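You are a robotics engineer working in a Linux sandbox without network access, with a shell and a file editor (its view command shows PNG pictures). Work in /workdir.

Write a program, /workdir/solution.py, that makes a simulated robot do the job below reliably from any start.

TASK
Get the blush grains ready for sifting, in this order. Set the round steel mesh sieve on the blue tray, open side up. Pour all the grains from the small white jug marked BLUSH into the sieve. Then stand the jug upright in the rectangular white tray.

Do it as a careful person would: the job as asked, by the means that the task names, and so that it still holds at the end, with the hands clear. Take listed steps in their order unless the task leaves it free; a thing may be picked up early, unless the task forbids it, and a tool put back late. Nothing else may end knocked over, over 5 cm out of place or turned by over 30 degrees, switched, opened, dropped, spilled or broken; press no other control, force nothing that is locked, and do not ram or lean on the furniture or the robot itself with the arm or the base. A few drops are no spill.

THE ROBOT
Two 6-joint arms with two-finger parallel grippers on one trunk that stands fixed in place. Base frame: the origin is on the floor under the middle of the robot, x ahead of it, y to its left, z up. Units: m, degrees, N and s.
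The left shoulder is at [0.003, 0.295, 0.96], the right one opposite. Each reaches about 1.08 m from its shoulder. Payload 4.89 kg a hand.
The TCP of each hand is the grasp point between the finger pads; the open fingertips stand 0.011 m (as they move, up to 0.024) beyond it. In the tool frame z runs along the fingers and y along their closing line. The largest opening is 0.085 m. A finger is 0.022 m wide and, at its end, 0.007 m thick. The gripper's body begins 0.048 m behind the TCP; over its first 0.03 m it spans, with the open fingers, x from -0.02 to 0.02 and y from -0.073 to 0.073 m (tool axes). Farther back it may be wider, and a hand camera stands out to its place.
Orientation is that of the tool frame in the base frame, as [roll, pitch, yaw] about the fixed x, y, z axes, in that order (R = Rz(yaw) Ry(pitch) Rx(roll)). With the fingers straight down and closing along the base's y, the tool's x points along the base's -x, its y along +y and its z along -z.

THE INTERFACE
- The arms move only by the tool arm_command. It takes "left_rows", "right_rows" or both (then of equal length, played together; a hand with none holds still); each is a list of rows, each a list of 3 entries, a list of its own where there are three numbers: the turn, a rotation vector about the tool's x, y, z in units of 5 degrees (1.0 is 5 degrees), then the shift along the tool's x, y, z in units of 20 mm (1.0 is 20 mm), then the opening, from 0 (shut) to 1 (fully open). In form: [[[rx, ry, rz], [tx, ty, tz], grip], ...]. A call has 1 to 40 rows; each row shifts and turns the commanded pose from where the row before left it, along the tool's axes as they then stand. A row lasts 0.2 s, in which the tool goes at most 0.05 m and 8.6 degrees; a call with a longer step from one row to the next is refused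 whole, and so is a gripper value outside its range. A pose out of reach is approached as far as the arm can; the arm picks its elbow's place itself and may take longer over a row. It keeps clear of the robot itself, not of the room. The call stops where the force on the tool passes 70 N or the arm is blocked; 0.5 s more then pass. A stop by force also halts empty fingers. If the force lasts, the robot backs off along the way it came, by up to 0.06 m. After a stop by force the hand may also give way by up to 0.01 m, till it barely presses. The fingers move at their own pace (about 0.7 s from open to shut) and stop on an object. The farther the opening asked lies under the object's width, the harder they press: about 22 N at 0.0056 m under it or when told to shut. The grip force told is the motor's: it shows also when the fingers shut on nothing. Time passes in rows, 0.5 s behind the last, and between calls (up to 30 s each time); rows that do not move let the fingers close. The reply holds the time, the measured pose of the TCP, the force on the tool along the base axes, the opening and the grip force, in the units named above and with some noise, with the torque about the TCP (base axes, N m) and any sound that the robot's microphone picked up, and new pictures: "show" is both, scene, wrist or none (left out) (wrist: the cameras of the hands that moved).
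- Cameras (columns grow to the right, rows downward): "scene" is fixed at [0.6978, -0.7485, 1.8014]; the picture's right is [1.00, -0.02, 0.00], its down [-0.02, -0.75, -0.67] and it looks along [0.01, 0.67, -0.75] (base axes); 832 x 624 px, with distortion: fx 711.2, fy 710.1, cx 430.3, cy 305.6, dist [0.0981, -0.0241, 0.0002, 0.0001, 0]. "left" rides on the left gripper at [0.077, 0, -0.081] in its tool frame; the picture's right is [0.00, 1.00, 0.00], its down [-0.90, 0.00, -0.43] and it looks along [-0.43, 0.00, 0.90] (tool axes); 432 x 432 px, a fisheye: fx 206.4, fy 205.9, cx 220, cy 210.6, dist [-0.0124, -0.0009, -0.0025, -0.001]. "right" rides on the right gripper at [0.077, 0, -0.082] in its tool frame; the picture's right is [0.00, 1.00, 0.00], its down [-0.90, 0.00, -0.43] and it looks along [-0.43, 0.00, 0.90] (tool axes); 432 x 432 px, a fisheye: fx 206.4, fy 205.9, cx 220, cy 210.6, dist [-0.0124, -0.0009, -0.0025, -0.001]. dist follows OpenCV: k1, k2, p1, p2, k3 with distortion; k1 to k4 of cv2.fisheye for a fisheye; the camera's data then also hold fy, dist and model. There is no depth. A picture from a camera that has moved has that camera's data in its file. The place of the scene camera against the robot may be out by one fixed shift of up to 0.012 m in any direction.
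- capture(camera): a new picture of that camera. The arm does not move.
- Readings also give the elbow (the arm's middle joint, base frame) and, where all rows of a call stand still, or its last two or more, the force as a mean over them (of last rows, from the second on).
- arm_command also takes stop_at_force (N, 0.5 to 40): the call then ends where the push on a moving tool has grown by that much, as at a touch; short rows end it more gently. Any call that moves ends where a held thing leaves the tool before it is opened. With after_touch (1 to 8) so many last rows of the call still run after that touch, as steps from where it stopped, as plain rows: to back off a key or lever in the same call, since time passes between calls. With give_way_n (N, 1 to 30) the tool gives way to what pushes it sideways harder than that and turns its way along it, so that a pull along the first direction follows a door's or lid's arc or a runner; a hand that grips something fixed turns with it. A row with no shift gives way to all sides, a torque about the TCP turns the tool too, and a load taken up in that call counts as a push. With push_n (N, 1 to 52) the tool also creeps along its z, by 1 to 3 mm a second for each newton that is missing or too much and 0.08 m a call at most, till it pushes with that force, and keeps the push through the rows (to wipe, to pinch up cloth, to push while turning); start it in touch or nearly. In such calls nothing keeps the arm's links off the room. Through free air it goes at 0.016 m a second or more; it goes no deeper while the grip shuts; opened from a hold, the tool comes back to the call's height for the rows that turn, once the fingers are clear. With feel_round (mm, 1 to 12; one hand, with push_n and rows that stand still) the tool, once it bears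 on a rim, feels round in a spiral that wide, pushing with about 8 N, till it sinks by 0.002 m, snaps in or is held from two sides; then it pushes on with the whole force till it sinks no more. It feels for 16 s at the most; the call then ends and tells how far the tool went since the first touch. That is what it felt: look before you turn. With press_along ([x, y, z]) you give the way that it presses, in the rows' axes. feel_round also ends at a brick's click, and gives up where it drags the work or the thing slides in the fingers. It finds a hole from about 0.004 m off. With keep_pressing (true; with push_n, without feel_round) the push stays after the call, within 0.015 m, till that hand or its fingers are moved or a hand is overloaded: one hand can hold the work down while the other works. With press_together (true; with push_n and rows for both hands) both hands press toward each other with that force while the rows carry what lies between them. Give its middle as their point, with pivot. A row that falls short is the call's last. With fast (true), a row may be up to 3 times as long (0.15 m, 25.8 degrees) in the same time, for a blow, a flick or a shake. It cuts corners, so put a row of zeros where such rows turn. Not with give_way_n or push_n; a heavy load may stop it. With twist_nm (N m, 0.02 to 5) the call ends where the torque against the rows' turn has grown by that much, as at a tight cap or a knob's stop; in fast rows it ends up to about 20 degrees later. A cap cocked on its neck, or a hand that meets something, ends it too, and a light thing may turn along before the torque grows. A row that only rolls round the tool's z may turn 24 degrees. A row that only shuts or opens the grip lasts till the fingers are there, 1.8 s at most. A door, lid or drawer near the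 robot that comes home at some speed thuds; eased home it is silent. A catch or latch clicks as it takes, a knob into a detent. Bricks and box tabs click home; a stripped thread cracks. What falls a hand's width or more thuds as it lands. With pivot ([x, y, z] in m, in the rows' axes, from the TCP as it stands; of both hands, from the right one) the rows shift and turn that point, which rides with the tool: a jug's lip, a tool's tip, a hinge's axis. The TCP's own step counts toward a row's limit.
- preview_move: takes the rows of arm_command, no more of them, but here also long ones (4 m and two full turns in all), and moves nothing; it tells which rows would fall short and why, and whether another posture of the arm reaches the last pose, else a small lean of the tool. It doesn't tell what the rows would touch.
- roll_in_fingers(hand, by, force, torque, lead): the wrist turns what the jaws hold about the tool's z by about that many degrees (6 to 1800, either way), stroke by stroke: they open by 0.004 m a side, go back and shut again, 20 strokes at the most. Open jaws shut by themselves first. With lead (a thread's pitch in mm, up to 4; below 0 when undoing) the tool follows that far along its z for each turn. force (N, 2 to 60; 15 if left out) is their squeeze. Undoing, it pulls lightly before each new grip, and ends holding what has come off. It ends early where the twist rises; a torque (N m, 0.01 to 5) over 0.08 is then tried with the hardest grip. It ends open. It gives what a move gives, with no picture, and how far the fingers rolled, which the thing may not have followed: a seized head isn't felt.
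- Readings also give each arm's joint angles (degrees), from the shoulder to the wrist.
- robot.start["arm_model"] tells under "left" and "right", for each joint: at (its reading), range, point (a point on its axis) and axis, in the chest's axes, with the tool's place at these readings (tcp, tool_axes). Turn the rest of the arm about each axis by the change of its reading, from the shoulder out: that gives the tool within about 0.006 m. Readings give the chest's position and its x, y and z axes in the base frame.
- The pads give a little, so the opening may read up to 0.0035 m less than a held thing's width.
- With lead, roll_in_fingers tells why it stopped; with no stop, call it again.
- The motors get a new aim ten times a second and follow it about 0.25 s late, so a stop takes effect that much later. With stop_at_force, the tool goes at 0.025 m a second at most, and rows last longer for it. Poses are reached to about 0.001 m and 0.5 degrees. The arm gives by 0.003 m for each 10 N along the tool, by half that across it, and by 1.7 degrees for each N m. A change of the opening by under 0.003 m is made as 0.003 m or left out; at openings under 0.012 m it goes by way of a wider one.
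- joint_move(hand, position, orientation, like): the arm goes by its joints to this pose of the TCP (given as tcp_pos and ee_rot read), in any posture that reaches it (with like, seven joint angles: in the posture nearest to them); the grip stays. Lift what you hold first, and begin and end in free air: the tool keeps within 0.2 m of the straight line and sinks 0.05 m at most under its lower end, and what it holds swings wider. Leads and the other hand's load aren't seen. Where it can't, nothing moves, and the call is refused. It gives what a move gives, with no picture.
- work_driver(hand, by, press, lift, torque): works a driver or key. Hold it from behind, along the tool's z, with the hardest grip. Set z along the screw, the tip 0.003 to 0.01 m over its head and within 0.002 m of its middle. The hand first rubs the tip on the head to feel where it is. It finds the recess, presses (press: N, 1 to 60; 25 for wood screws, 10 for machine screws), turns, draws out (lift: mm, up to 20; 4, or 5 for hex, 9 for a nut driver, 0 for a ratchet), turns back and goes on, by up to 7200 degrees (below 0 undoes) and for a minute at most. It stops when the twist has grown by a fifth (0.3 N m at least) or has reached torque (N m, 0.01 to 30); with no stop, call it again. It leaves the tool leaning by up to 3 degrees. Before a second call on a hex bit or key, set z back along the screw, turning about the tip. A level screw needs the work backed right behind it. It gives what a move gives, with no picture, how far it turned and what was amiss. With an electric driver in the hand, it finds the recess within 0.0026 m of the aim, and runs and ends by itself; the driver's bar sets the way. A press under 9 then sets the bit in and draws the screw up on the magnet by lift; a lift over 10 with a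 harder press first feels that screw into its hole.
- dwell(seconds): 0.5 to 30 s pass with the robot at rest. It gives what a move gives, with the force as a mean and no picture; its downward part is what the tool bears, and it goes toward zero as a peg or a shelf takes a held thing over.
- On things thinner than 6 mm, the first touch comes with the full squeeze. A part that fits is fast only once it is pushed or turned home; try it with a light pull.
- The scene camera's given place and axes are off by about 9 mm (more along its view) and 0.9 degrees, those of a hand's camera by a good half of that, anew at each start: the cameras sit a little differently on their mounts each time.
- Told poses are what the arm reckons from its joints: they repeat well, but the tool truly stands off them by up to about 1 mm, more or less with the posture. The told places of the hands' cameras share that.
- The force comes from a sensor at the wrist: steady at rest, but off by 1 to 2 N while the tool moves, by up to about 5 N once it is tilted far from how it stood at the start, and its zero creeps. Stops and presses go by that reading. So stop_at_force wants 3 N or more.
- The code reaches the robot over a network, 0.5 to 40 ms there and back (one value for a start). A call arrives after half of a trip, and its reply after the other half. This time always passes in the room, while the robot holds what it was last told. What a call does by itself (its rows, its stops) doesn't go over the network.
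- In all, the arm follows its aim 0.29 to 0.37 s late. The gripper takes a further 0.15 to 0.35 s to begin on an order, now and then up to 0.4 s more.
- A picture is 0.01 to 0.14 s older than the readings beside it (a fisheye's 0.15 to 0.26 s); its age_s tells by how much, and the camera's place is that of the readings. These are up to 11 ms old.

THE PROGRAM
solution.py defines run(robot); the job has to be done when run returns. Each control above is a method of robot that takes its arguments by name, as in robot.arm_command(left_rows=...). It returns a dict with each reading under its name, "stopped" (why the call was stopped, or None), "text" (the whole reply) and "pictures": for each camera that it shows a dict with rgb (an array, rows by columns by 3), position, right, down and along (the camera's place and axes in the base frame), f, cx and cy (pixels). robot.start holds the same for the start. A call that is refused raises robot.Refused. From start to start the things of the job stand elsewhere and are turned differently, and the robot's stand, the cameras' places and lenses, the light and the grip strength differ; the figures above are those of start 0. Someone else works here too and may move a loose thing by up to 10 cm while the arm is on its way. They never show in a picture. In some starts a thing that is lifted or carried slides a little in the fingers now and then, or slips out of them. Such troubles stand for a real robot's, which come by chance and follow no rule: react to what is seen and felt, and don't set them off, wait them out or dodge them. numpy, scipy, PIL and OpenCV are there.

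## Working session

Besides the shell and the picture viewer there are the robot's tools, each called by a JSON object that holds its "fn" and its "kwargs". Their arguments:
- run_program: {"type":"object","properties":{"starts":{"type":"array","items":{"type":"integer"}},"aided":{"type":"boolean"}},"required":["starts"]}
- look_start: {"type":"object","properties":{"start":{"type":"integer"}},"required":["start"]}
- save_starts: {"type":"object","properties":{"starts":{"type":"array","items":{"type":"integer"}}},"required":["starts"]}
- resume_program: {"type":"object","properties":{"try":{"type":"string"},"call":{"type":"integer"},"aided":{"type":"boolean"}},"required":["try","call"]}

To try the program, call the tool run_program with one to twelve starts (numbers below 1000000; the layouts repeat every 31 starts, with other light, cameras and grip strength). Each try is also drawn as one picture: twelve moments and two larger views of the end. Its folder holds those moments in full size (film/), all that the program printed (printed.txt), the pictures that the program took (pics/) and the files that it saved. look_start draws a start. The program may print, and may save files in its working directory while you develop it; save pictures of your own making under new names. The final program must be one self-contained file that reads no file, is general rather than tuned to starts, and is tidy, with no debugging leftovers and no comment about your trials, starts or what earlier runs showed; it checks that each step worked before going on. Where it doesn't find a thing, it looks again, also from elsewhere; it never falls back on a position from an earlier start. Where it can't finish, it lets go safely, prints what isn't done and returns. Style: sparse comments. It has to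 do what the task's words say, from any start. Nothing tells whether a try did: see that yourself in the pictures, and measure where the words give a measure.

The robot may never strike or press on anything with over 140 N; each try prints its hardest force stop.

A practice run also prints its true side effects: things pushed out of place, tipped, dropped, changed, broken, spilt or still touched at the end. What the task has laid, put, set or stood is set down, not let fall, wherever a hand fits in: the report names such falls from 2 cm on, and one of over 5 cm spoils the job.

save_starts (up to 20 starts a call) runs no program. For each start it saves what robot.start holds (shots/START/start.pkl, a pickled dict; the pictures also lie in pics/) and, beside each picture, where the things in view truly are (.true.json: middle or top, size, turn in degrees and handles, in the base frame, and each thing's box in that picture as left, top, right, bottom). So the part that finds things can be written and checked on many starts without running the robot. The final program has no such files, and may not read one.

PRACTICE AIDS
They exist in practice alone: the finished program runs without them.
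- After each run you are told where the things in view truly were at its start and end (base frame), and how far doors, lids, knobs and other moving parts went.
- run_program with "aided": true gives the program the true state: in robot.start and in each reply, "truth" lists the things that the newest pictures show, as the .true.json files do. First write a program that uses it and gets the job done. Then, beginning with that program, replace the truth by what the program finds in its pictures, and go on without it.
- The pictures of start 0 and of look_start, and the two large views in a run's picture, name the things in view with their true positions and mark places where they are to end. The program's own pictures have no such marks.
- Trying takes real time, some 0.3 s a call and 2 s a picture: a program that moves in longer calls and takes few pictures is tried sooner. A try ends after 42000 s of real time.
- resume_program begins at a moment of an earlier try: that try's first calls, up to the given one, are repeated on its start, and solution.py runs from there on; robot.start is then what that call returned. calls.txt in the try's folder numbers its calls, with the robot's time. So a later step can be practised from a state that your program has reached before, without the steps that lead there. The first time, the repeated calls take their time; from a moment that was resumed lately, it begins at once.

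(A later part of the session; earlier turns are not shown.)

View /workdir/tmp/a.png

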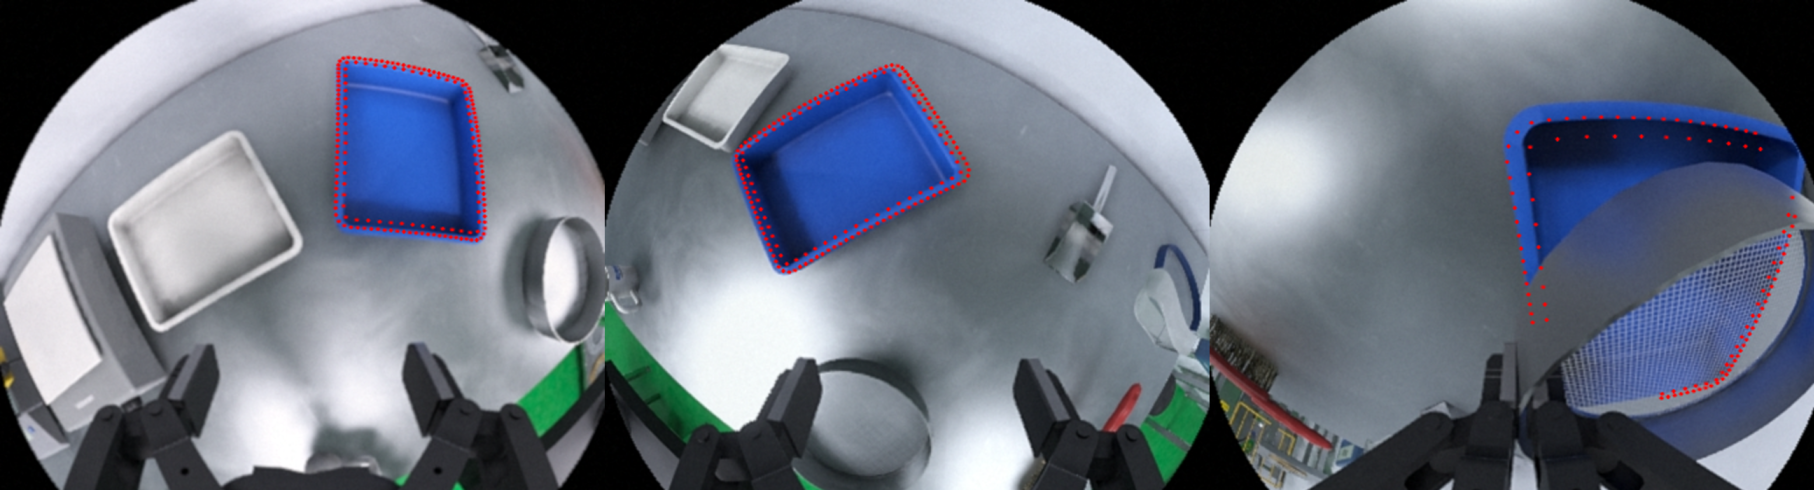

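```bash
cd /workdir; ls; ls dev; wc -l dev/*.py; cat dev/build.sh; cat dev/p1_base.py
```

```text
dev
old
pics
runs
shots
solution.py
start0
tmp
ba.py
build.sh
core0.py
digest.py
dims.py
explore1.py
explore2.py
explore3.py
explore4.py
fingers.py
fingers2.py
kin.py
logs.py
p1_base.py
p2a_view.py
p2b_models.py
p2c_map.py
p2d_eyes.py
p3_plan.py
p4_body.py
p5_job.py
p6_debug.py
surv.py
test_plan.py
truthfit.py
util.py
vis.py
    69 dev/ba.py
    76 dev/core0.py
    13 dev/digest.py
    68 dev/dims.py
    36 dev/explore1.py
    75 dev/explore2.py
    80 dev/explore3.py
    24 dev/explore4.py
    42 dev/fingers.py
    24 dev/fingers2.py
    42 dev/kin.py
    11 dev/logs.py
   172 dev/p1_base.py
   180 dev/p2a_view.py
   127 dev/p2b_models.py
    52 dev/p2c_map.py
   145 dev/p2d_eyes.py
   279 dev/p3_plan.py
   243 dev/p4_body.py
   137 dev/p5_job.py
    51 dev/p6_debug.py
    11 dev/surv.py
    42 dev/test_plan.py
    52 dev/truthfit.py
    35 dev/util.py
     7 dev/vis.py
  2093 total
#!/bin/bash
cd /workdir/dev
cat p1_base.py p2a_view.py p2b_models.py p2c_map.py p2d_eyes.py p3_plan.py p4_body.py p5_job.py > ../solution.py
[ "$1" = debug ] && cat p6_debug.py >> ../solution.py
cd .. && python3 -c "import solution" && rm -f trace.txt && wc -l solution.py
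"""Set the sieve on the blue tray, pour the jug's grains into it, stand the jug in the white tray."""
import collections
import copy
import itertools

import cv2
import numpy as np
from scipy import ndimage
from scipy.spatial.transform import Rotation, Slerp

UP = np.array([0.0, 0.0, 1.0])
SIDES = ("left", "right")
NAMES = {"sieve": "sieve", "jug": "jug", "blue": "blue tray", "white": "white tray"}

BENCH_HEIGHT = 0.88
SIEVE_RADIUS, SIEVE_HEIGHT, SIEVE_WALL = 0.1, 0.05, 0.003
JUG_RADIUS, JUG_HEIGHT, JUG_FOOT_RADIUS = 0.03, 0.08, 0.0275
LIP = np.array([0.038, 0.0, JUG_HEIGHT])  # jug frame: origin under the axis, x toward the spout
JUG_MIDDLE = np.array([-0.0195, 0.0, 0.0])  # halfway between the spout's tip and the handle's back
HANDLE_GRIP = np.array([-0.062, 0.0, 0.062])
HANDLE_RADIUS = 0.006
TRAYS = {"blue": (0.231, 0.181, 0.05), "white": (0.212, 0.172, 0.04)}
TRAY_FLOOR, TRAY_CORNER, TRAY_LIP = 0.004, 0.016, 0.0085
CLUTTER_HEIGHT = 0.105

FULL_OPENING, EMPTY_OPENING = 0.085, 0.0012
CAMERA_PLACE = np.array([0.077, 0.0, -0.081])
LOOKOUTS = ((0.66, 0.12, 0), (0.68, 0.38, 0), (0.86, 0.16, 20))  # the camera's x and |y|, and the hand's tilt
ROUNDS = 30
APPROACH, HOVER, MARGIN = 0.07, 0.025, 0.015
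HANDLE_TILTS = (40, 35, 45, 30, 50)
FIRST_TIPS, POUR_ANGLES = (10, 30, 45, 60, 75), (125, 135, 145)

Grasp = collections.namedtuple("Grasp", "thing opening narrowest widest margin lift")
WALL = Grasp("sieve", 0.036, EMPTY_OPENING, 0.009, 0.006, 0.08)
HANDLE = Grasp("jug", 0.034, 0.008, 0.016, 0.004, 0.125)
BODY = Grasp("jug", FULL_OPENING, 0.048, 0.066, 0.002, 0.04)


class Trouble(Exception):
    """A step went wrong; the job looks again and retries."""


# ---------------------------------------------------------------- geometry

def rot(axis, degrees):
    return Rotation.from_rotvec(np.multiply.outer(np.radians(degrees), np.asarray(axis, float))).as_matrix()


def frame(R, p):
    R, p = np.asarray(R, float), np.asarray(p, float)
    T = np.zeros(np.broadcast_shapes(R.shape[:-2], p.shape[:-1]) + (4, 4))
    T[..., :3, :3], T[..., :3, 3], T[..., 3, 3] = R, p, 1.0
    return T


def apply(T, points):
    return np.asarray(points) @ np.swapaxes(T[..., :3, :3], -1, -2) + T[..., None, :3, 3]


def moved(T, shift):
    return frame(T[..., :3, :3], T[..., :3, 3] + shift)


def backed(T, distance):
    return moved(T, -distance * T[:3, 2])


def upright(x, y, z, yaw):
    return frame(rot(UP, yaw), [x, y, z])


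def heading(degrees):
    a = np.radians(degrees)
    return np.stack([np.cos(a), np.sin(a), 0 * a], -1)


def bearing(v):
    return np.degrees(np.arctan2(v[1], v[0]))


def wrap(degrees):
    return (degrees + 180.0) % 360.0 - 180.0


def lean(T):
    return np.degrees(np.arccos(np.clip(T[2, 2], -1, 1)))


def apart(A, B):
    """Distance and angle between two poses."""
    turn = Rotation.from_matrix(A[:3, :3].T @ B[:3, :3]).magnitude()
    return np.linalg.norm(A[:3, 3] - B[:3, 3]), np.degrees(turn)


def by_cost(options):
    return [option for _, option in sorted(options, key=lambda pair: pair[0])]


def tool_axes(azimuth, tilt=0.0, camera_ahead=False):
    """Fingers down and leaning by `tilt` toward `azimuth`, closing across that direction."""
    R = rot(UP, azimuth) @ rot([0, 1, 0], 180.0 - tilt)
    return R @ rot(UP, 180.0) if camera_ahead else R


def line(*stops, n=8):
    """Poses along straight legs through the stops."""
    stops = np.array(stops)
    return sample(stops, np.linspace(0, len(stops) - 1, n * (len(stops) - 1) + 1))


def sample(path, at):
    index = np.arange(len(path))
    at = np.clip(at, 0, index[-1])
    R = Slerp(index, Rotation.from_matrix(path[:, :3, :3]))(at).as_matrix()
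    return frame(R, np.stack([np.interp(at, index, path[:, k, 3]) for k in range(3)], -1))


class Kinematics:
    """Closed-form kinematics of one arm, elbow up; the left arm is solved as a mirrored right one."""

    def __init__(self, start, side):
        model = start["arm_model"][side]
        p, axes = np.array(model["point"]), np.array(model["axis"])
        self.mirror = np.array([1.0, -1.0 if side == "left" else 1.0, 1.0])
        self.shoulder = np.array(start["chest position"]) + p[0]
        self.upper = np.linalg.norm(np.cross(p[3] - p[1], axes[1]))
        self.fore = np.linalg.norm(np.cross(p[4] - p[3], axes[1]))
        self.offset = abs((p[5] - p[0]) @ axes[1])
        self.wrist = abs((p[6] - p[5]) @ axes[5])
        self.hand = abs((np.array(model["tcp"]) - p[5]) @ axes[6])
        self.limits = np.array(model["range"])[[0, 1, 3, 4, 5, 6]] + [4.0, -4.0]
        self.limits[4] = 22.0, 158.0  # away from the wrist's singular poses

    def solve(self, poses):
        """Joint angles, spare reach, and the points elbow, forearm's end, wrist 1 and wrist 2."""
        m = self.mirror
        x, z = poses[:, :3, 0] * m, poses[:, :3, 2] * m
        w2 = (poses[:, :3, 3] - self.shoulder) * m - self.hand * z
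        flat = np.maximum(np.hypot(w2[:, 0], w2[:, 1]), self.offset + 1e-6)
        q1 = np.arctan2(w2[:, 1], w2[:, 0]) - np.arcsin(self.offset / flat)
        h = heading(np.degrees(q1))
        n = np.cross(UP, h)
        q5 = np.arccos(np.clip((z * n).sum(1), -1, 1))
        e = np.cross(z, n) / np.maximum(np.sin(q5), 1e-9)[:, None]
        q6 = np.arctan2((np.cross(x, e) * z).sum(1), -(e * x).sum(1))
        w1 = w2 - self.wrist * e
        out, up = (w1 * h).sum(1), w1[:, 2]
        span = np.hypot(out, up)
        q3 = np.arccos(np.clip((span ** 2 - self.upper ** 2 - self.fore ** 2) / (2 * self.upper * self.fore), -1, 1))
        q2 = np.arctan2(out, up) - np.arctan2(self.fore * np.sin(q3), self.upper + self.fore * np.cos(q3))
        q4 = q2 + q3 + np.pi / 2 - np.arctan2((e * h).sum(1), e[:, 2])
        q = np.degrees(np.stack([q1, q2, q3, q4, q5, q6], -1))
        q[:, 3] = 100 + wrap(q[:, 3] - 100)
        elbow = self.upper * (np.sin(q2)[:, None] * h + np.cos(q2)[:, None] * UP)
        points = np.stack([elbow, w1 - self.offset * n, w1, w2], 1) * m + self.shoulder
        return q, self.upper + self.fore - span, points

    def poses(self, q):
        h = heading(q[:, 0])
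        n = np.cross(UP, h)
        _, q2, q3, q4, q5, q6 = np.radians(q).T[:, :, None]

        def link(a):
            return np.sin(a) * h + np.cos(a) * UP

        e = link(q2 + q3 - q4 + np.pi / 2)
        z = np.sin(q5) * np.cross(n, e) + np.cos(q5) * n
        x = -np.cos(q6) * e - np.sin(q6) * np.cross(z, e)
        p = self.upper * link(q2) + self.fore * link(q2 + q3) + self.offset * n + self.wrist * e + self.hand * z
        x, z = x * self.mirror, z * self.mirror
        return frame(np.stack([x, np.cross(z, x), z], -1), p * self.mirror + self.shoulder)
```

```bash
cd /workdir; cat dev/p2d_eyes.py
```

```text
# ---------------------------------------------------------------- finding things

# how far a fit may shift and turn a thing (m, degrees)
FLAT = (0.02, 0.02, 1e-5, 1e-3, 1e-3, 15.0)
FREE = (0.02, 0.02, 0.01, 8.0, 8.0, 15.0)
IN_HAND = {"sieve": (0.002, 0.001, 0.004, 2.5, 7.0, 4.0), "jug": (0.004, 0.001, 0.004, 1.0, 9.0, 1.5)}
FOUND = {"sieve": 0.36, "jug": 0.33, "blue": 0.36, "white": 0.4}
SURE, FEW_POINTS = 0.55, 22
RIM_HEIGHT = BENCH_HEIGHT + TRAYS["blue"][2]
LEVELS = {"sieve": [BENCH_HEIGHT, RIM_HEIGHT], "jug": [BENCH_HEIGHT, RIM_HEIGHT + 0.004],
          "blue": [BENCH_HEIGHT], "white": [BENCH_HEIGHT]}
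WHOLE_BENCH = [np.array([x, y, 0]) for x in np.arange(0.5, 1.15, 0.1) for y in np.arange(-0.6, 0.65, 0.1)]


def best(fits):
    return max(fits, key=lambda found: found[1])


def standing(name, level, like=None):
    """Upright poses to try; a tray's are turned much `like` a given pose, for one corner looks like another."""
    yaws = {"sieve": [0], "jug": range(0, 360, 20)}.get(name, range(0, 180, 5))
    if name in TRAYS and like is not None:
        yaws = bearing(like[:3, 0]) + np.arange(-30, 31, 5)
    return [upright(0, 0, level, yaw) for yaw in yaws]


def fallen(name, level):
    if name == "sieve":
        return [frame(rot(heading(axis), tilt), (level + SIEVE_RADIUS * np.sin(np.radians(tilt))) * UP)
                for tilt in (8, 15, 22, 30) for axis in range(0, 360, 20)]
    return [frame(rot(UP, yaw) @ rot([0, 1, 0], 88) @ rot(UP, roll), (level + JUG_FOOT_RADIUS) * UP)
            for yaw in range(0, 360, 15) for roll in (109, -109)]


def right_colour(name, pose, views):
    """The share of the thing's rim that has the thing's colour."""
    if name == "sieve":
        return 1.0
    rim = jug_rim(JUG_RADIUS - 0.001, 24)[0] if name == "jug" else tray_rim(name, TRAY_LIP / 2, 60)[0]
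    rgb = np.vstack([view.colours(apply(pose, rim)) for view in views]) + 1
    right = rgb[:, 2] > 1.5 * rgb[:, 0] if name == "blue" else rgb.max(1) < 1.5 * rgb.min(1)
    return right.sum() / max(len(right), 1)


def refine(name, pose, views, spread, least=50):
    views = [view for view in views if np.linalg.norm(view.eye - pose[:3, 3]) < 0.55]
    if not views:
        return pose, 0.0
    pose, quality = fit(views, MODELS[name], pose, spread, least=least)
    return pose, quality * min(right_colour(name, pose, views) / 0.85, 1.0)


def polish(name, pose, views, spread, least=50):
    turns = (0, -10, 10) if name == "jug" else (0,)
    return best(refine(name, pose @ upright(0, 0, 0, turn), views, spread, least) for turn in turns)


def fit_in_hand(name, view, pose):
    model, spread = MODELS[name], IN_HAND[name]
    slides = nudges(view.tool, np.random.default_rng(0).normal(size=(4000, 6)) * np.r_[spread[:3], np.radians(spread[3:])])
    points, _, normal, _ = (a[::2] for a in view.outline(model, pose))
    likely = slides[np.argsort(-view.rough_match(apply(slides, points), normal))[:6]]
    return best(fit([view], model, start, spread, view.tool, (5, 3, 2, 2)) for start in [pose, *(likely @ pose)])


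class Scene:
    """Where the things of the job are, as the hand cameras have shown them."""

    def __init__(self):
        self.things, self.map = {}, None

    def room(self, *without):
        return Room({name: pose for name, pose in self.things.items() if name not in without}, self.map)

    def offset(self, name, base):
        return apply(np.linalg.inv(self.things[base]), self.things[name][:3, 3])[0]

    def settle(self, name, pose, views):
        """Lets a found thing lean as it likes, and stands it flat again if it hardly does."""
        pose, quality = refine(name, pose, views, FREE)
        level = min(LEVELS[name], key=lambda z: abs(z - pose[2, 3]))
        if name == "jug" and any(gap_to(tray, self.things[tray], np.append(pose[:2, 3], BENCH_HEIGHT)) <= 0
                                 for tray in TRAYS if tray in self.things and level == BENCH_HEIGHT):
            level += TRAY_FLOOR
        if lean(pose) < (4 if name == "sieve" else 7) and abs(level - pose[2, 3]) < 0.01:
            flat, flat_quality = refine(name, upright(*pose[:2, 3], level, bearing(pose[:3, 0])), views, FLAT)
            if flat_quality > 0.8 * quality:
                return flat, flat_quality
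        return pose, quality

    def unhidden(self, name, views, held):
        hiders = [other for other in (("sieve", "jug") if name in TRAYS else held) if other in self.things]
        return [view.behind([hull(other, self.things[other]) for other in hiders]) for view in views]

    def search(self, name, views, centres, tile, held):
        """The thing's likeliest pose and its quality. Only a thing that was seen before is sought lying or leaning."""
        masked, last, found = self.unhidden(name, views, held), self.things.get(name), (None, 0.0)
        families = [(standing(name, level, last if len(views) == 1 else None), FLAT, centres) for level in LEVELS[name]]
        if last is not None:
            found = polish(name, last, masked, FLAT if lean(last) < 1 else FREE, FEW_POINTS)
            near = [centre for centre in centres if np.linalg.norm((centre - last[:3, 3])[:2]) < 0.27]
            levels = {"sieve": [BENCH_HEIGHT], "jug": LEVELS["jug"]}.get(name, [])
            families += [(fallen(name, level), FREE, near) for level in levels if near]
        for shapes, spread, area in families:
            if found[1] < SURE:
                tries = [refine(name, pose, masked, spread) for pose in scan(views, MODELS[name], shapes, area, tile)[:8]]
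                found = best([found, best(tries), polish(name, best(tries)[0], masked, spread)])
        return self.settle(name, found[0], masked) if name not in TRAYS and found[1] > 0.2 else found

    def locate(self, name, views, centres=WHOLE_BENCH, tile=0.1, held=()):
        pose, quality = self.search(name, views, centres, tile, held)
        if quality < FOUND[name]:
            raise Trouble(f"the {NAMES[name]} isn't seen")
        self.things[name] = pose

    def track(self, name, view, held=()):
        """Looks for a thing in one near picture, round its last place, unless that place is hidden."""
        if len(self.unhidden(name, [view], held)[0].outline(MODELS[name], self.things[name])[0]) < FEW_POINTS:
            return
        x, y, z = self.things[name][:3, 3]
        tile = np.clip(0.3 * np.linalg.norm(view.eye - [x, y, z + 0.05]), 0.045, 0.1)
        steps = tile * np.arange(-round(0.12 / tile), round(0.12 / tile) + 1)
        self.locate(name, [view], [np.array([x + a, y + b, 0]) for a in steps for b in steps], tile, held)

    def seats(self):
        """Poses of the sieve on the blue tray's rim."""
        x, y = self.things["blue"][:2, 3]
        return [upright(x, y, RIM_HEIGHT, bearing(self.things["sieve"][:3, 0]) + turn) for turn in (0, 30, -30, 60, -60)]

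    def sieve_rests(self):
        """Whether the sieve lies level at the height of the blue tray's rim."""
        return lean(self.things["sieve"]) < 6 and abs(self.things["sieve"][2, 3] - RIM_HEIGHT) < 0.012

    def sieve_seated(self):
        return self.sieve_rests() and (np.abs(self.offset("sieve", "blue")[:2]) < (0.025, 0.013)).all()

    def jug_stands_in_tray(self):
        floor = np.array(TRAYS["white"][:2]) / 2 - TRAY_LIP - JUG_FOOT_RADIUS
        return lean(self.things["jug"]) < 5 and (np.abs(self.offset("jug", "white")) < (*floor, 0.01)).all()

    def grains_in(self, name, view):
        radius, z = (JUG_RADIUS - 0.007, JUG_HEIGHT) if name == "jug" else (SIEVE_RADIUS - 0.015, 0.004)
        return view.grains(apply(self.things[name], circle(radius, z, 24)[0])) > 0.004
```

```bash
cd /workdir; cat dev/p2a_view.py dev/p2b_models.py dev/p2c_map.py
```

```text
# ---------------------------------------------------------------- pictures

def read(image, uv):
    uv = np.asarray(uv, np.float32)
    return cv2.remap(image, uv[..., 0], uv[..., 1], cv2.INTER_LINEAR)


def disc(radius):
    return cv2.getStructuringElement(cv2.MORPH_ELLIPSE, (2 * radius + 1,) * 2)


def edge_quality(gx, gy, nx, ny):
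    """How clear an edge with this normal is (0 to 1), its strength, and the rise in brightness across it."""
    across, along = gx * nx + gy * ny, gx * ny - gy * nx
    power = (across ** 2).mean(2)
    strength = np.sqrt(power)
    quality = strength / (strength + 0.015) * (power / (power + (along ** 2).mean(2) + 1e-5)) ** 3
    return quality, strength, across.sum(2)


class View:
    """A hand camera's picture, with its edges and the part that the hand doesn't hide."""

    def __init__(self, picture, tool, opening, mount=np.eye(4)):
        self.lens = [picture[k] for k in ("f", "fy", "cx", "cy", "dist")]
        axes = Rotation.from_matrix(np.array([picture[k] for k in ("right", "down", "along")]).T).as_matrix()
        self.camera = frame(axes, picture["position"]) @ mount
        self.eye, self.tool = self.camera[:3, 3], tool
        self.rgb = np.asarray(picture["rgb"], np.float32)
        tone = cv2.GaussianBlur(np.log(self.rgb + 30), (0, 0), 0.8)
        self.gx, self.gy = (cv2.Sobel(tone, cv2.CV_32F, *d, scale=1 / 8) for d in ((1, 0), (0, 1)))
        self.lit = np.zeros(tone.shape[:2], np.uint8)
        cv2.circle(self.lit, (round(picture["cx"]), round(picture["cy"])), round(picture["f"] * 1.015), 1, -1)
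        self.lit[[0, 1, -2, -1]] = self.lit[:, [0, 1, -2, -1]] = 0
        self.open = self.lit.copy()
        for corners in hand_boxes(opening):
            self.open &= 1 - self.shape(apply(tool, corners), 3)
        turns = heading(np.arange(12) * 15.0)
        self.field = np.array([cv2.dilate(edge_quality(self.gx, self.gy, c, s)[0] * self.open, disc(2))
                               for c, s, _ in turns.astype(np.float32)])

    def project(self, points):
        fx, fy, cx, cy, k = self.lens
        x, y, z = np.moveaxis((points - self.eye) @ self.camera[:3, :3], -1, 0)
        r = np.hypot(x, y) + 1e-12
        a = np.arctan2(r, z)
        a2 = np.minimum(a * a, 2.0)
        s = a * (1 + a2 * (k[0] + a2 * (k[1] + a2 * (k[2] + a2 * k[3])))) / r
        return np.stack([fx * x * s + cx, fy * y * s + cy], -1)

    def shape(self, points, grow=0):
        """Mask of a convex body, given by points on it."""
        points = np.asarray(points)
        pairs = (points[:, None] + points[None]).reshape(-1, 3) / 2 if len(points) < 12 else points
        hull = cv2.convexHull(np.round(self.project(pairs)).astype(np.int32))
        mask = cv2.fillConvexPoly(np.zeros_like(self.lit), hull, 1)
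        return cv2.dilate(mask, disc(grow))

    def behind(self, bodies):
        """The same view without what these bodies hide."""
        view = copy.copy(self)
        for points in bodies:
            view.open = view.open & (1 - self.shape(points, 3))
        return view

    def sees(self, points):
        return read(self.open, self.project(points)[None])[0] > 0

    def outline(self, model, pose):
        """A model's edge points that are in view: in space, in the picture, their normals and contrasts."""
        edges = model(apply(np.linalg.inv(pose), self.eye)[0])
        points = apply(pose, edges[:, :3])
        uv = self.project(points)
        along, out = (self.project(points + 1e-4 * edges[:, k:k + 3] @ pose[:3, :3].T) - uv for k in (3, 6))
        normal = along[:, ::-1] * [1, -1] / (np.linalg.norm(along, axis=1, keepdims=True) + 1e-12)
        normal *= np.where((normal * out).sum(1) < 0, -1, 1)[:, None]
        keep = self.sees(points)
        return points[keep], uv[keep], normal[keep], edges[keep, 9]

    def nearest_edges(self, uv, normal, contrast, reach):
        """Offset (pixels) to the best edge along each normal, and how good that edge is (0 to 1)."""
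        offsets = np.arange(-reach - 0.5, reach + 0.6, 0.5)
        at = uv[:, None] + offsets[:, None] * normal[:, None]
        quality, strength, rise = edge_quality(read(self.gx, at), read(self.gy, at), *normal.T[:, :, None, None])
        quality *= np.where(rise * contrast[:, None] < 0, 0.4, 1.0)
        a, b, c = strength[:, :-2], strength[:, 1:-1], strength[:, 2:]
        place = offsets[1:-1] + 0.25 * (c - a) / np.maximum(2 * b - a - c, 1e-9)
        quality = np.where((b >= a) & (b > c), quality[:, 1:-1], 0) * np.exp(-0.5 * (offsets[1:-1] / reach) ** 2)
        best = np.arange(len(uv)), quality.argmax(1)
        return np.where(quality[best] > 0, place[best], 0), quality[best]

    def match(self, model, pose):
        _, uv, normal, contrast = self.outline(model, pose)
        return self.nearest_edges(uv, normal, contrast, 1.5)[1] if len(uv) else np.zeros(0)

    def rough_match(self, point_sets, normal):
        uv = np.round(self.project(point_sets)).astype(int)
        u, v = (np.clip(uv[..., k], 0, self.field.shape[2 - k] - 1) for k in (0, 1))
        return self.field[np.round(bearing(normal.T) / 15).astype(int) % 12, v, u].sum(1)

    def colours(self, points):
        uv = self.project(points)[None]
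        return read(self.rgb, uv)[0][read(self.open, uv)[0] > 0]

    def grains(self, rim):
        """The share of the area within a rim that is redder than the rest of it."""
        inside = (self.shape(rim) & self.open) > 0
        red, green, _ = cv2.GaussianBlur(self.rgb, (0, 0), 1.0)[inside].T
        redness = (red - green) / (red + green + 20)
        return (redness > np.percentile(redness, 30) + 0.075).mean() if inside.any() else 0.0


def hand_boxes(opening):
    half = opening / 2
    ahead = 0.0135 * np.sqrt(max(1 - (half / 0.0425) ** 2.6, 0))
    boxes = [itertools.product((-0.021, 0.021), (-0.036, 0.036), (-0.085, -0.047))]
    for s in (-1, 1):
        boxes.append(itertools.product((-0.011, 0.011), (s * half, s * (half + 0.012)), (ahead - 0.03, ahead + 0.011)))
        boxes.append([(x, s * y, z) for x in (-0.02, 0.02) for y, z in (
            (half + 0.001, ahead - 0.027), (half + 0.03, ahead - 0.028), (0.5 * half + 0.06, -0.075), (0.006, -0.075))])
    return [np.array(list(box)) for box in boxes]


def nudges(about, changes):
    """Base-frame motions that shift and turn (m, radians) along the axes of the frame `about`."""
    changes = np.asarray(changes)
    return about @ frame(Rotation.from_rotvec(changes[..., 3:]).as_matrix(), changes[..., :3]) @ np.linalg.inv(about)


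def fit(views, model, pose, spread, about=None, reaches=(8, 5, 3, 2, 2), least=50):
    """Pulls a model's edges onto those in the pictures. `spread` says how far it may shift along and turn about
    the axes of `about` (m, degrees). Gives the pose and the mean quality of at `least` so many edge points."""
    about = frame(np.eye(3), pose[:3, 3]) if about is None else about
    axes, scale = about[:3, :3], np.r_[spread[:3], np.radians(spread[3:])]
    start, change = pose, np.zeros(6)
    for reach in reaches:
        pivot = apply(about, change[:3] * scale[:3])
        rows, offsets, weights = [], [], []
        for view in views:
            points, uv, normal, contrast = view.outline(model, pose)
            if len(points) < 8:
                continue
            offset, quality = view.nearest_edges(uv, normal, contrast, reach)
            slope = np.stack([((view.project(points + 1e-4 * e) - uv) * normal).sum(1) / 1e-4 for e in np.eye(3)], 1)
            rows.append(np.c_[slope @ axes, np.cross(points - pivot, slope) @ axes] * scale)
            offsets.append(offset)
            weights.append(quality ** 2)
        if not rows:
            return pose, 0.0
        A, b, trust = np.vstack(rows), np.concatenate(offsets), np.concatenate(weights) / 2
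        step = np.zeros(6)
        for width in (1.0, 0.6, 0.35, 0.25):
            w = trust / (1 + ((b - A @ step) / max(width * reach, 0.6)) ** 2) ** 2
            step = np.linalg.solve((A.T * w) @ A + np.eye(6), (A.T * w) @ b - change)
        change = change + step
        pose = nudges(about, change * scale) @ start
    qualities = np.concatenate([view.match(model, pose) for view in views])
    return pose, qualities.sum() / max(len(qualities), least)


def scan(views, model, shapes, centres, tile):
    """Coarse search: tries each shape (a pose at x = y = 0) all over each tile. The tiles' best poses, best first."""
    spots = np.array([[x, y, 0] for x, y in itertools.product((np.arange(13) - 6) * tile / 13, repeat=2)])
    found = []
    for centre in centres:
        middle = centre + shapes[0][:3, 3]
        seen = [view.sees(middle + spots * 0.2 / tile).mean() / np.linalg.norm(middle - view.eye) ** 2 for view in views]
        scores = np.zeros((len(shapes), len(spots)))
        for score, shape in zip(scores, shapes):
            count = 0
            for view in (views[k] for k in np.argsort(seen)[::-1][:2] if seen[k] > 0):
                points, _, normal, _ = (a[::3] for a in view.outline(model, moved(shape, centre)))
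                score += view.rough_match(points + spots[:, None], normal)
                count += len(points)
            score /= count + 15
        k, at = np.unravel_index(scores.argmax(), scores.shape)
        found.append((-scores.max(), moved(shapes[k], centre + spots[at])))
    return by_cost(found)


# ---------------------------------------------------------------- edge models

# straight edges of one open finger in the tool frame: from, to (mm), and the brighter side
FINGER_EDGES = np.array([
    [[11.4, 43.7, 3.8], [11.3, 43.7, -24.4], [0, 1, 0]],
    [[-10.5, 42.6, 5.3], [-10.3, 42.5, -24.6], [0, -1, 0]],
    [[6.3, 42.8, 9.9], [-6.8, 42.7, 9.8], [0, 0, 1]],
    [[11.2, 49.3, -7.0], [11.2, 49.2, -26.1], [0, -1, 0]],
    [[17.1, 37.6, -58.6], [17.3, 28.9, -68.8], [0, 1, 0]],
    [[-11.7, 61.4, -47.0], [-12.3, 59.3, -66.2], [0, -1, 0]],
    [[12.0, 73.3, -44.3], [11.2, 72.1, -59.6], [0, 1, 0]],
    [[10.0, 13.8, -49.6], [9.9, 6.8, -49.6], [0, 0, 1]],
    [[9.9, 5.8, -50.1], [9.8, 1.5, -51.3], [0, 0, 1]]])
HANDLE_BENDS = [[x, 0, z] for x, z in ((-0.034, 0.07), (-0.058, 0.0675), (-0.0665, 0.064), (-0.07, 0.056),
                                       (-0.07, 0.03), (-0.0665, 0.0225), (-0.058, 0.02), (-0.034, 0.02))]


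def edge(points, along, out, contrast=0):
    """Edge points with their direction, their outer side, and +1 or -1 if that side is brighter or darker."""
    return np.c_[np.hstack(np.broadcast_arrays(points, along, out)), np.full(len(points), contrast)]


def circle(radius, z, count):
    out = heading(np.arange(count) * 360.0 / count)
    return radius * out + z * UP, np.cross(UP, out), out


def curve(points, count):
    """Evenly spaced points along a polyline, and its direction there."""
    points = np.asarray(points, float)
    run = np.append(0, np.cumsum(np.linalg.norm(np.diff(points, axis=0), axis=1)))
    marks = np.linspace(0, run[-1], 2 * count + 1)
    dense = np.stack([np.interp(marks, run, c) for c in points.T], -1)
    along = dense[2::2] - dense[:-2:2]
    return dense[1::2], along / np.linalg.norm(along, axis=1, keepdims=True)


def loop(points, count):
    points, along = curve(points, count)
    return points, along, np.cross(along, UP)


def through_mouth(points, eye, radius, top):
    """Whether points in an open cylinder can be seen through its mouth."""
    mouth = points + (eye - points) * ((top - points[:, 2]) / (eye[2] - points[:, 2]))[:, None]
    return (np.hypot(mouth[:, 0], mouth[:, 1]) < radius) & (eye[2] > top)


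def tray_rim(name, inset, count):
    centres = np.array([[1, 1, 0], [-1, 1, 0], [-1, -1, 0], [1, -1, 0]]) * (np.array(TRAYS[name]) / 2 - TRAY_CORNER)
    arcs = [c + (TRAY_CORNER - inset) * heading(90.0 * k + np.linspace(0, 90, 7)) for k, c in enumerate(centres)]
    return loop(np.vstack(arcs + [arcs[0][:1]]) + TRAYS[name][2] * UP, count)


def jug_rim(radius, count):
    angles = np.linspace(0, 360, 73)
    spout = (LIP[0] - JUG_RADIUS) * np.clip(1 - np.abs(wrap(angles)) / 36.0, 0, 1) ** 1.6
    return loop((radius + spout)[:, None] * heading(angles) + JUG_HEIGHT * UP, count)


SIEVE_EDGES = [edge(*circle(SIEVE_RADIUS - SIEVE_WALL, SIEVE_HEIGHT, 96), 1), edge(*circle(SIEVE_RADIUS, SIEVE_HEIGHT, 96)),
               edge(*circle(SIEVE_RADIUS - 0.0005, 0.0, 48)), edge(*circle(SIEVE_RADIUS - 0.0078, 0.0035, 48), -1)]
JUG_EDGES = [edge(*jug_rim(JUG_RADIUS + 0.0007, 48), -1), edge(*jug_rim(JUG_RADIUS - 0.0032, 48), 1),
             edge(*circle(JUG_FOOT_RADIUS - 0.001, 0.0, 36), -1)]
TRAY_EDGES = {name: np.vstack([edge(*tray_rim(name, 0.0, 110), contrast), edge(*tray_rim(name, TRAY_LIP, 60), 1)])
              for name, contrast in (("blue", 0), ("white", -1))}
HANDLE_LINE = curve(HANDLE_BENDS, 20)


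def facing(edges, eye):
    return ((eye - edges[:, :3]) * edges[:, 6:9]).sum(1)


def sieve_model(eye):
    inner, outer, foot, mesh = SIEVE_EDGES
    near = facing(outer, eye) > 0
    return np.vstack([inner[~near], outer[near], foot[facing(foot, eye) > 0.03],
                      mesh[through_mouth(mesh[:, :3], eye, SIEVE_RADIUS - 0.008, SIEVE_HEIGHT)]])


def jug_model(eye):
    outer, inner, foot = JUG_EDGES
    near, flat = facing(outer, eye) > 0, np.hypot(eye[0], eye[1])
    parts = [outer[~near], inner[near]] if eye[2] > JUG_HEIGHT + 0.01 else [outer[near]]
    parts.append(foot[(facing(foot, eye) > 0.02) & (np.abs(foot[:, 1]) > 0.009) | (eye[2] < 0)])
    slope = (JUG_RADIUS - JUG_FOOT_RADIUS) / JUG_HEIGHT
    tangent = (JUG_FOOT_RADIUS + slope * eye[2]) / max(flat, 1e-6)
    for side in (-1, 1) if tangent < 0.6 else ():
        out = heading(bearing(eye) + side * np.degrees(np.arccos(tangent)))
        parts.append(edge(*curve([(JUG_FOOT_RADIUS + slope * z) * out + z * UP for z in (0.003, 0.07)], 10), out, -1))
    middle, along = HANDLE_LINE
    sight = (eye - middle) / np.linalg.norm(eye - middle, axis=1, keepdims=True)
    across = np.cross(along, sight)
    slant = np.linalg.norm(across, axis=1)
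    across /= slant[:, None] + 1e-12
    ray = middle[:, None] + np.linspace(0.005, 0.13, 14)[:, None] * sight[:, None]
    hidden = (np.hypot(ray[..., 0], ray[..., 1]) < JUG_RADIUS + 0.001) & (np.abs(ray[..., 2] - 0.04) < 0.04)
    for side in (-1, 1):
        parts.append(edge(middle + side * HANDLE_RADIUS * across, along, side * across, -1)[~hidden.any(1) & (slant > 0.3)])
    return np.vstack(parts)


MODELS = {"sieve": sieve_model, "jug": jug_model,
          "blue": lambda eye: TRAY_EDGES["blue"], "white": lambda eye: TRAY_EDGES["white"]}


def find_mount(view):
    """How the camera sits against its told place, from the open fingers; and how well they match."""
    view.open = view.lit
    fingers = np.linalg.inv(view.camera) @ view.tool
    edges = np.vstack([edge(*curve(apply(fingers, e[:2] / 1000), 8), fingers[:3, :3] @ e[2], 1)
                       for e in np.vstack([FINGER_EDGES, FINGER_EDGES * [1, -1, 1]])])

    def model(eye):
        return edges

    points, _, normal, _ = view.outline(model, view.camera)
    shifts = np.array(list(itertools.product(np.linspace(-0.018, 0.018, 19), repeat=3))) @ view.camera[:3, :3].T
    uv = view.project(points + shifts[:, None])
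    rise = sum(read(cv2.GaussianBlur(g.mean(2) * view.lit, (0, 0), 1.5), uv) * n
               for g, n in zip((view.gx, view.gy), normal.T))
    best = np.argsort(-(rise / (np.abs(rise) + 0.02)).mean(1))[:3]
    pose, quality = max((fit([view], model, moved(view.camera, shift), [0.006] * 3 + [0.35] * 3, view.camera,
                             (4, 3, 2, 2)) for shift in shifts[best]), key=lambda found: found[1])
    return np.linalg.inv(pose) @ view.camera, quality


def hull(name, pose):
    """Points whose convex hull holds the thing."""
    if name == "sieve":
        top = circle(SIEVE_RADIUS, SIEVE_HEIGHT, 32)[0]
    elif name == "jug":
        top = np.vstack([jug_rim(JUG_RADIUS, 24)[0], [[-0.076, y, 0.072] for y in (-HANDLE_RADIUS, HANDLE_RADIUS)]])
    else:
        top = tray_rim(name, 0.0, 48)[0]
    return apply(pose, np.vstack([top, top * [1, 1, 0]]))


def opened(mask, radius):
    return cv2.morphologyEx(mask.astype(np.uint8), cv2.MORPH_OPEN, disc(radius)) > 0


class BenchMap:
    """Where the bench has been seen to be bare: smooth, and joined to the bench round the things of the job."""
    CELL, CORNER, SIZE = 0.003, np.array([0.3, -0.75]), (320, 530)

    def __init__(self, views, things):
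        xy = self.CORNER + self.CELL * np.moveaxis(np.indices(self.SIZE), 0, -1)
        points = np.dstack([xy, np.full(self.SIZE, BENCH_HEIGHT)])
        hulls = [hull(name, pose) for name, pose in things.items()]
        rough = np.full(self.SIZE, np.inf)
        for view in views:
            tone = np.log(view.rgb + 30).mean(2)
            detail = np.abs(cv2.GaussianBlur(tone, (0, 0), 1.0) - cv2.GaussianBlur(tone, (0, 0), 2.2))
            uv = view.project(points)
            seen = read(cv2.erode(view.behind(hulls).open, disc(2)), uv) > 0
            seen &= np.linalg.norm(points - view.eye, axis=-1) < 0.6
            detail = read(cv2.GaussianBlur(detail, (0, 0), 2.0), uv)
            if seen.any():
                usual = max(np.percentile(detail[seen], 30), 0.003)
                rough[seen] = np.minimum(rough, detail / usual)[seen]
        beside = np.min([gap_to(name, pose, points) for name, pose in things.items()], 0)
        smooth = (rough < 2.4) | (beside < 0.018) | (np.isinf(rough) & (beside < 0.06))
        parts = ndimage.label(opened(smooth, 10))[0]
        bare = np.isin(parts, parts[(beside < 0.002) & (parts > 0)]) | (beside < 0.018)
        bare = ndimage.binary_dilation(bare, iterations=8, mask=opened(smooth, 3))
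        first = int(np.median(bare.argmax(0)[bare.any(0)]))
        self.front = self.CORNER[0] + self.CELL * first
        bare[:first + 4] = True
        bare = ~opened(~bare, 4)
        bare[max(first - 7, 0):first + 8] &= bare[first + 8]  # things may reach up to the bench's front edge
        self.distance = (ndimage.distance_transform_edt(bare) - ndimage.distance_transform_edt(~bare)) * self.CELL

    def clutter(self, xy):
        """Distance from the nearest place where something unknown may stand."""
        cell = np.clip(np.round((xy - self.CORNER) / self.CELL).astype(int), 0, np.array(self.SIZE) - 1)
        return self.distance[cell[..., 0], cell[..., 1]] - 0.003
```

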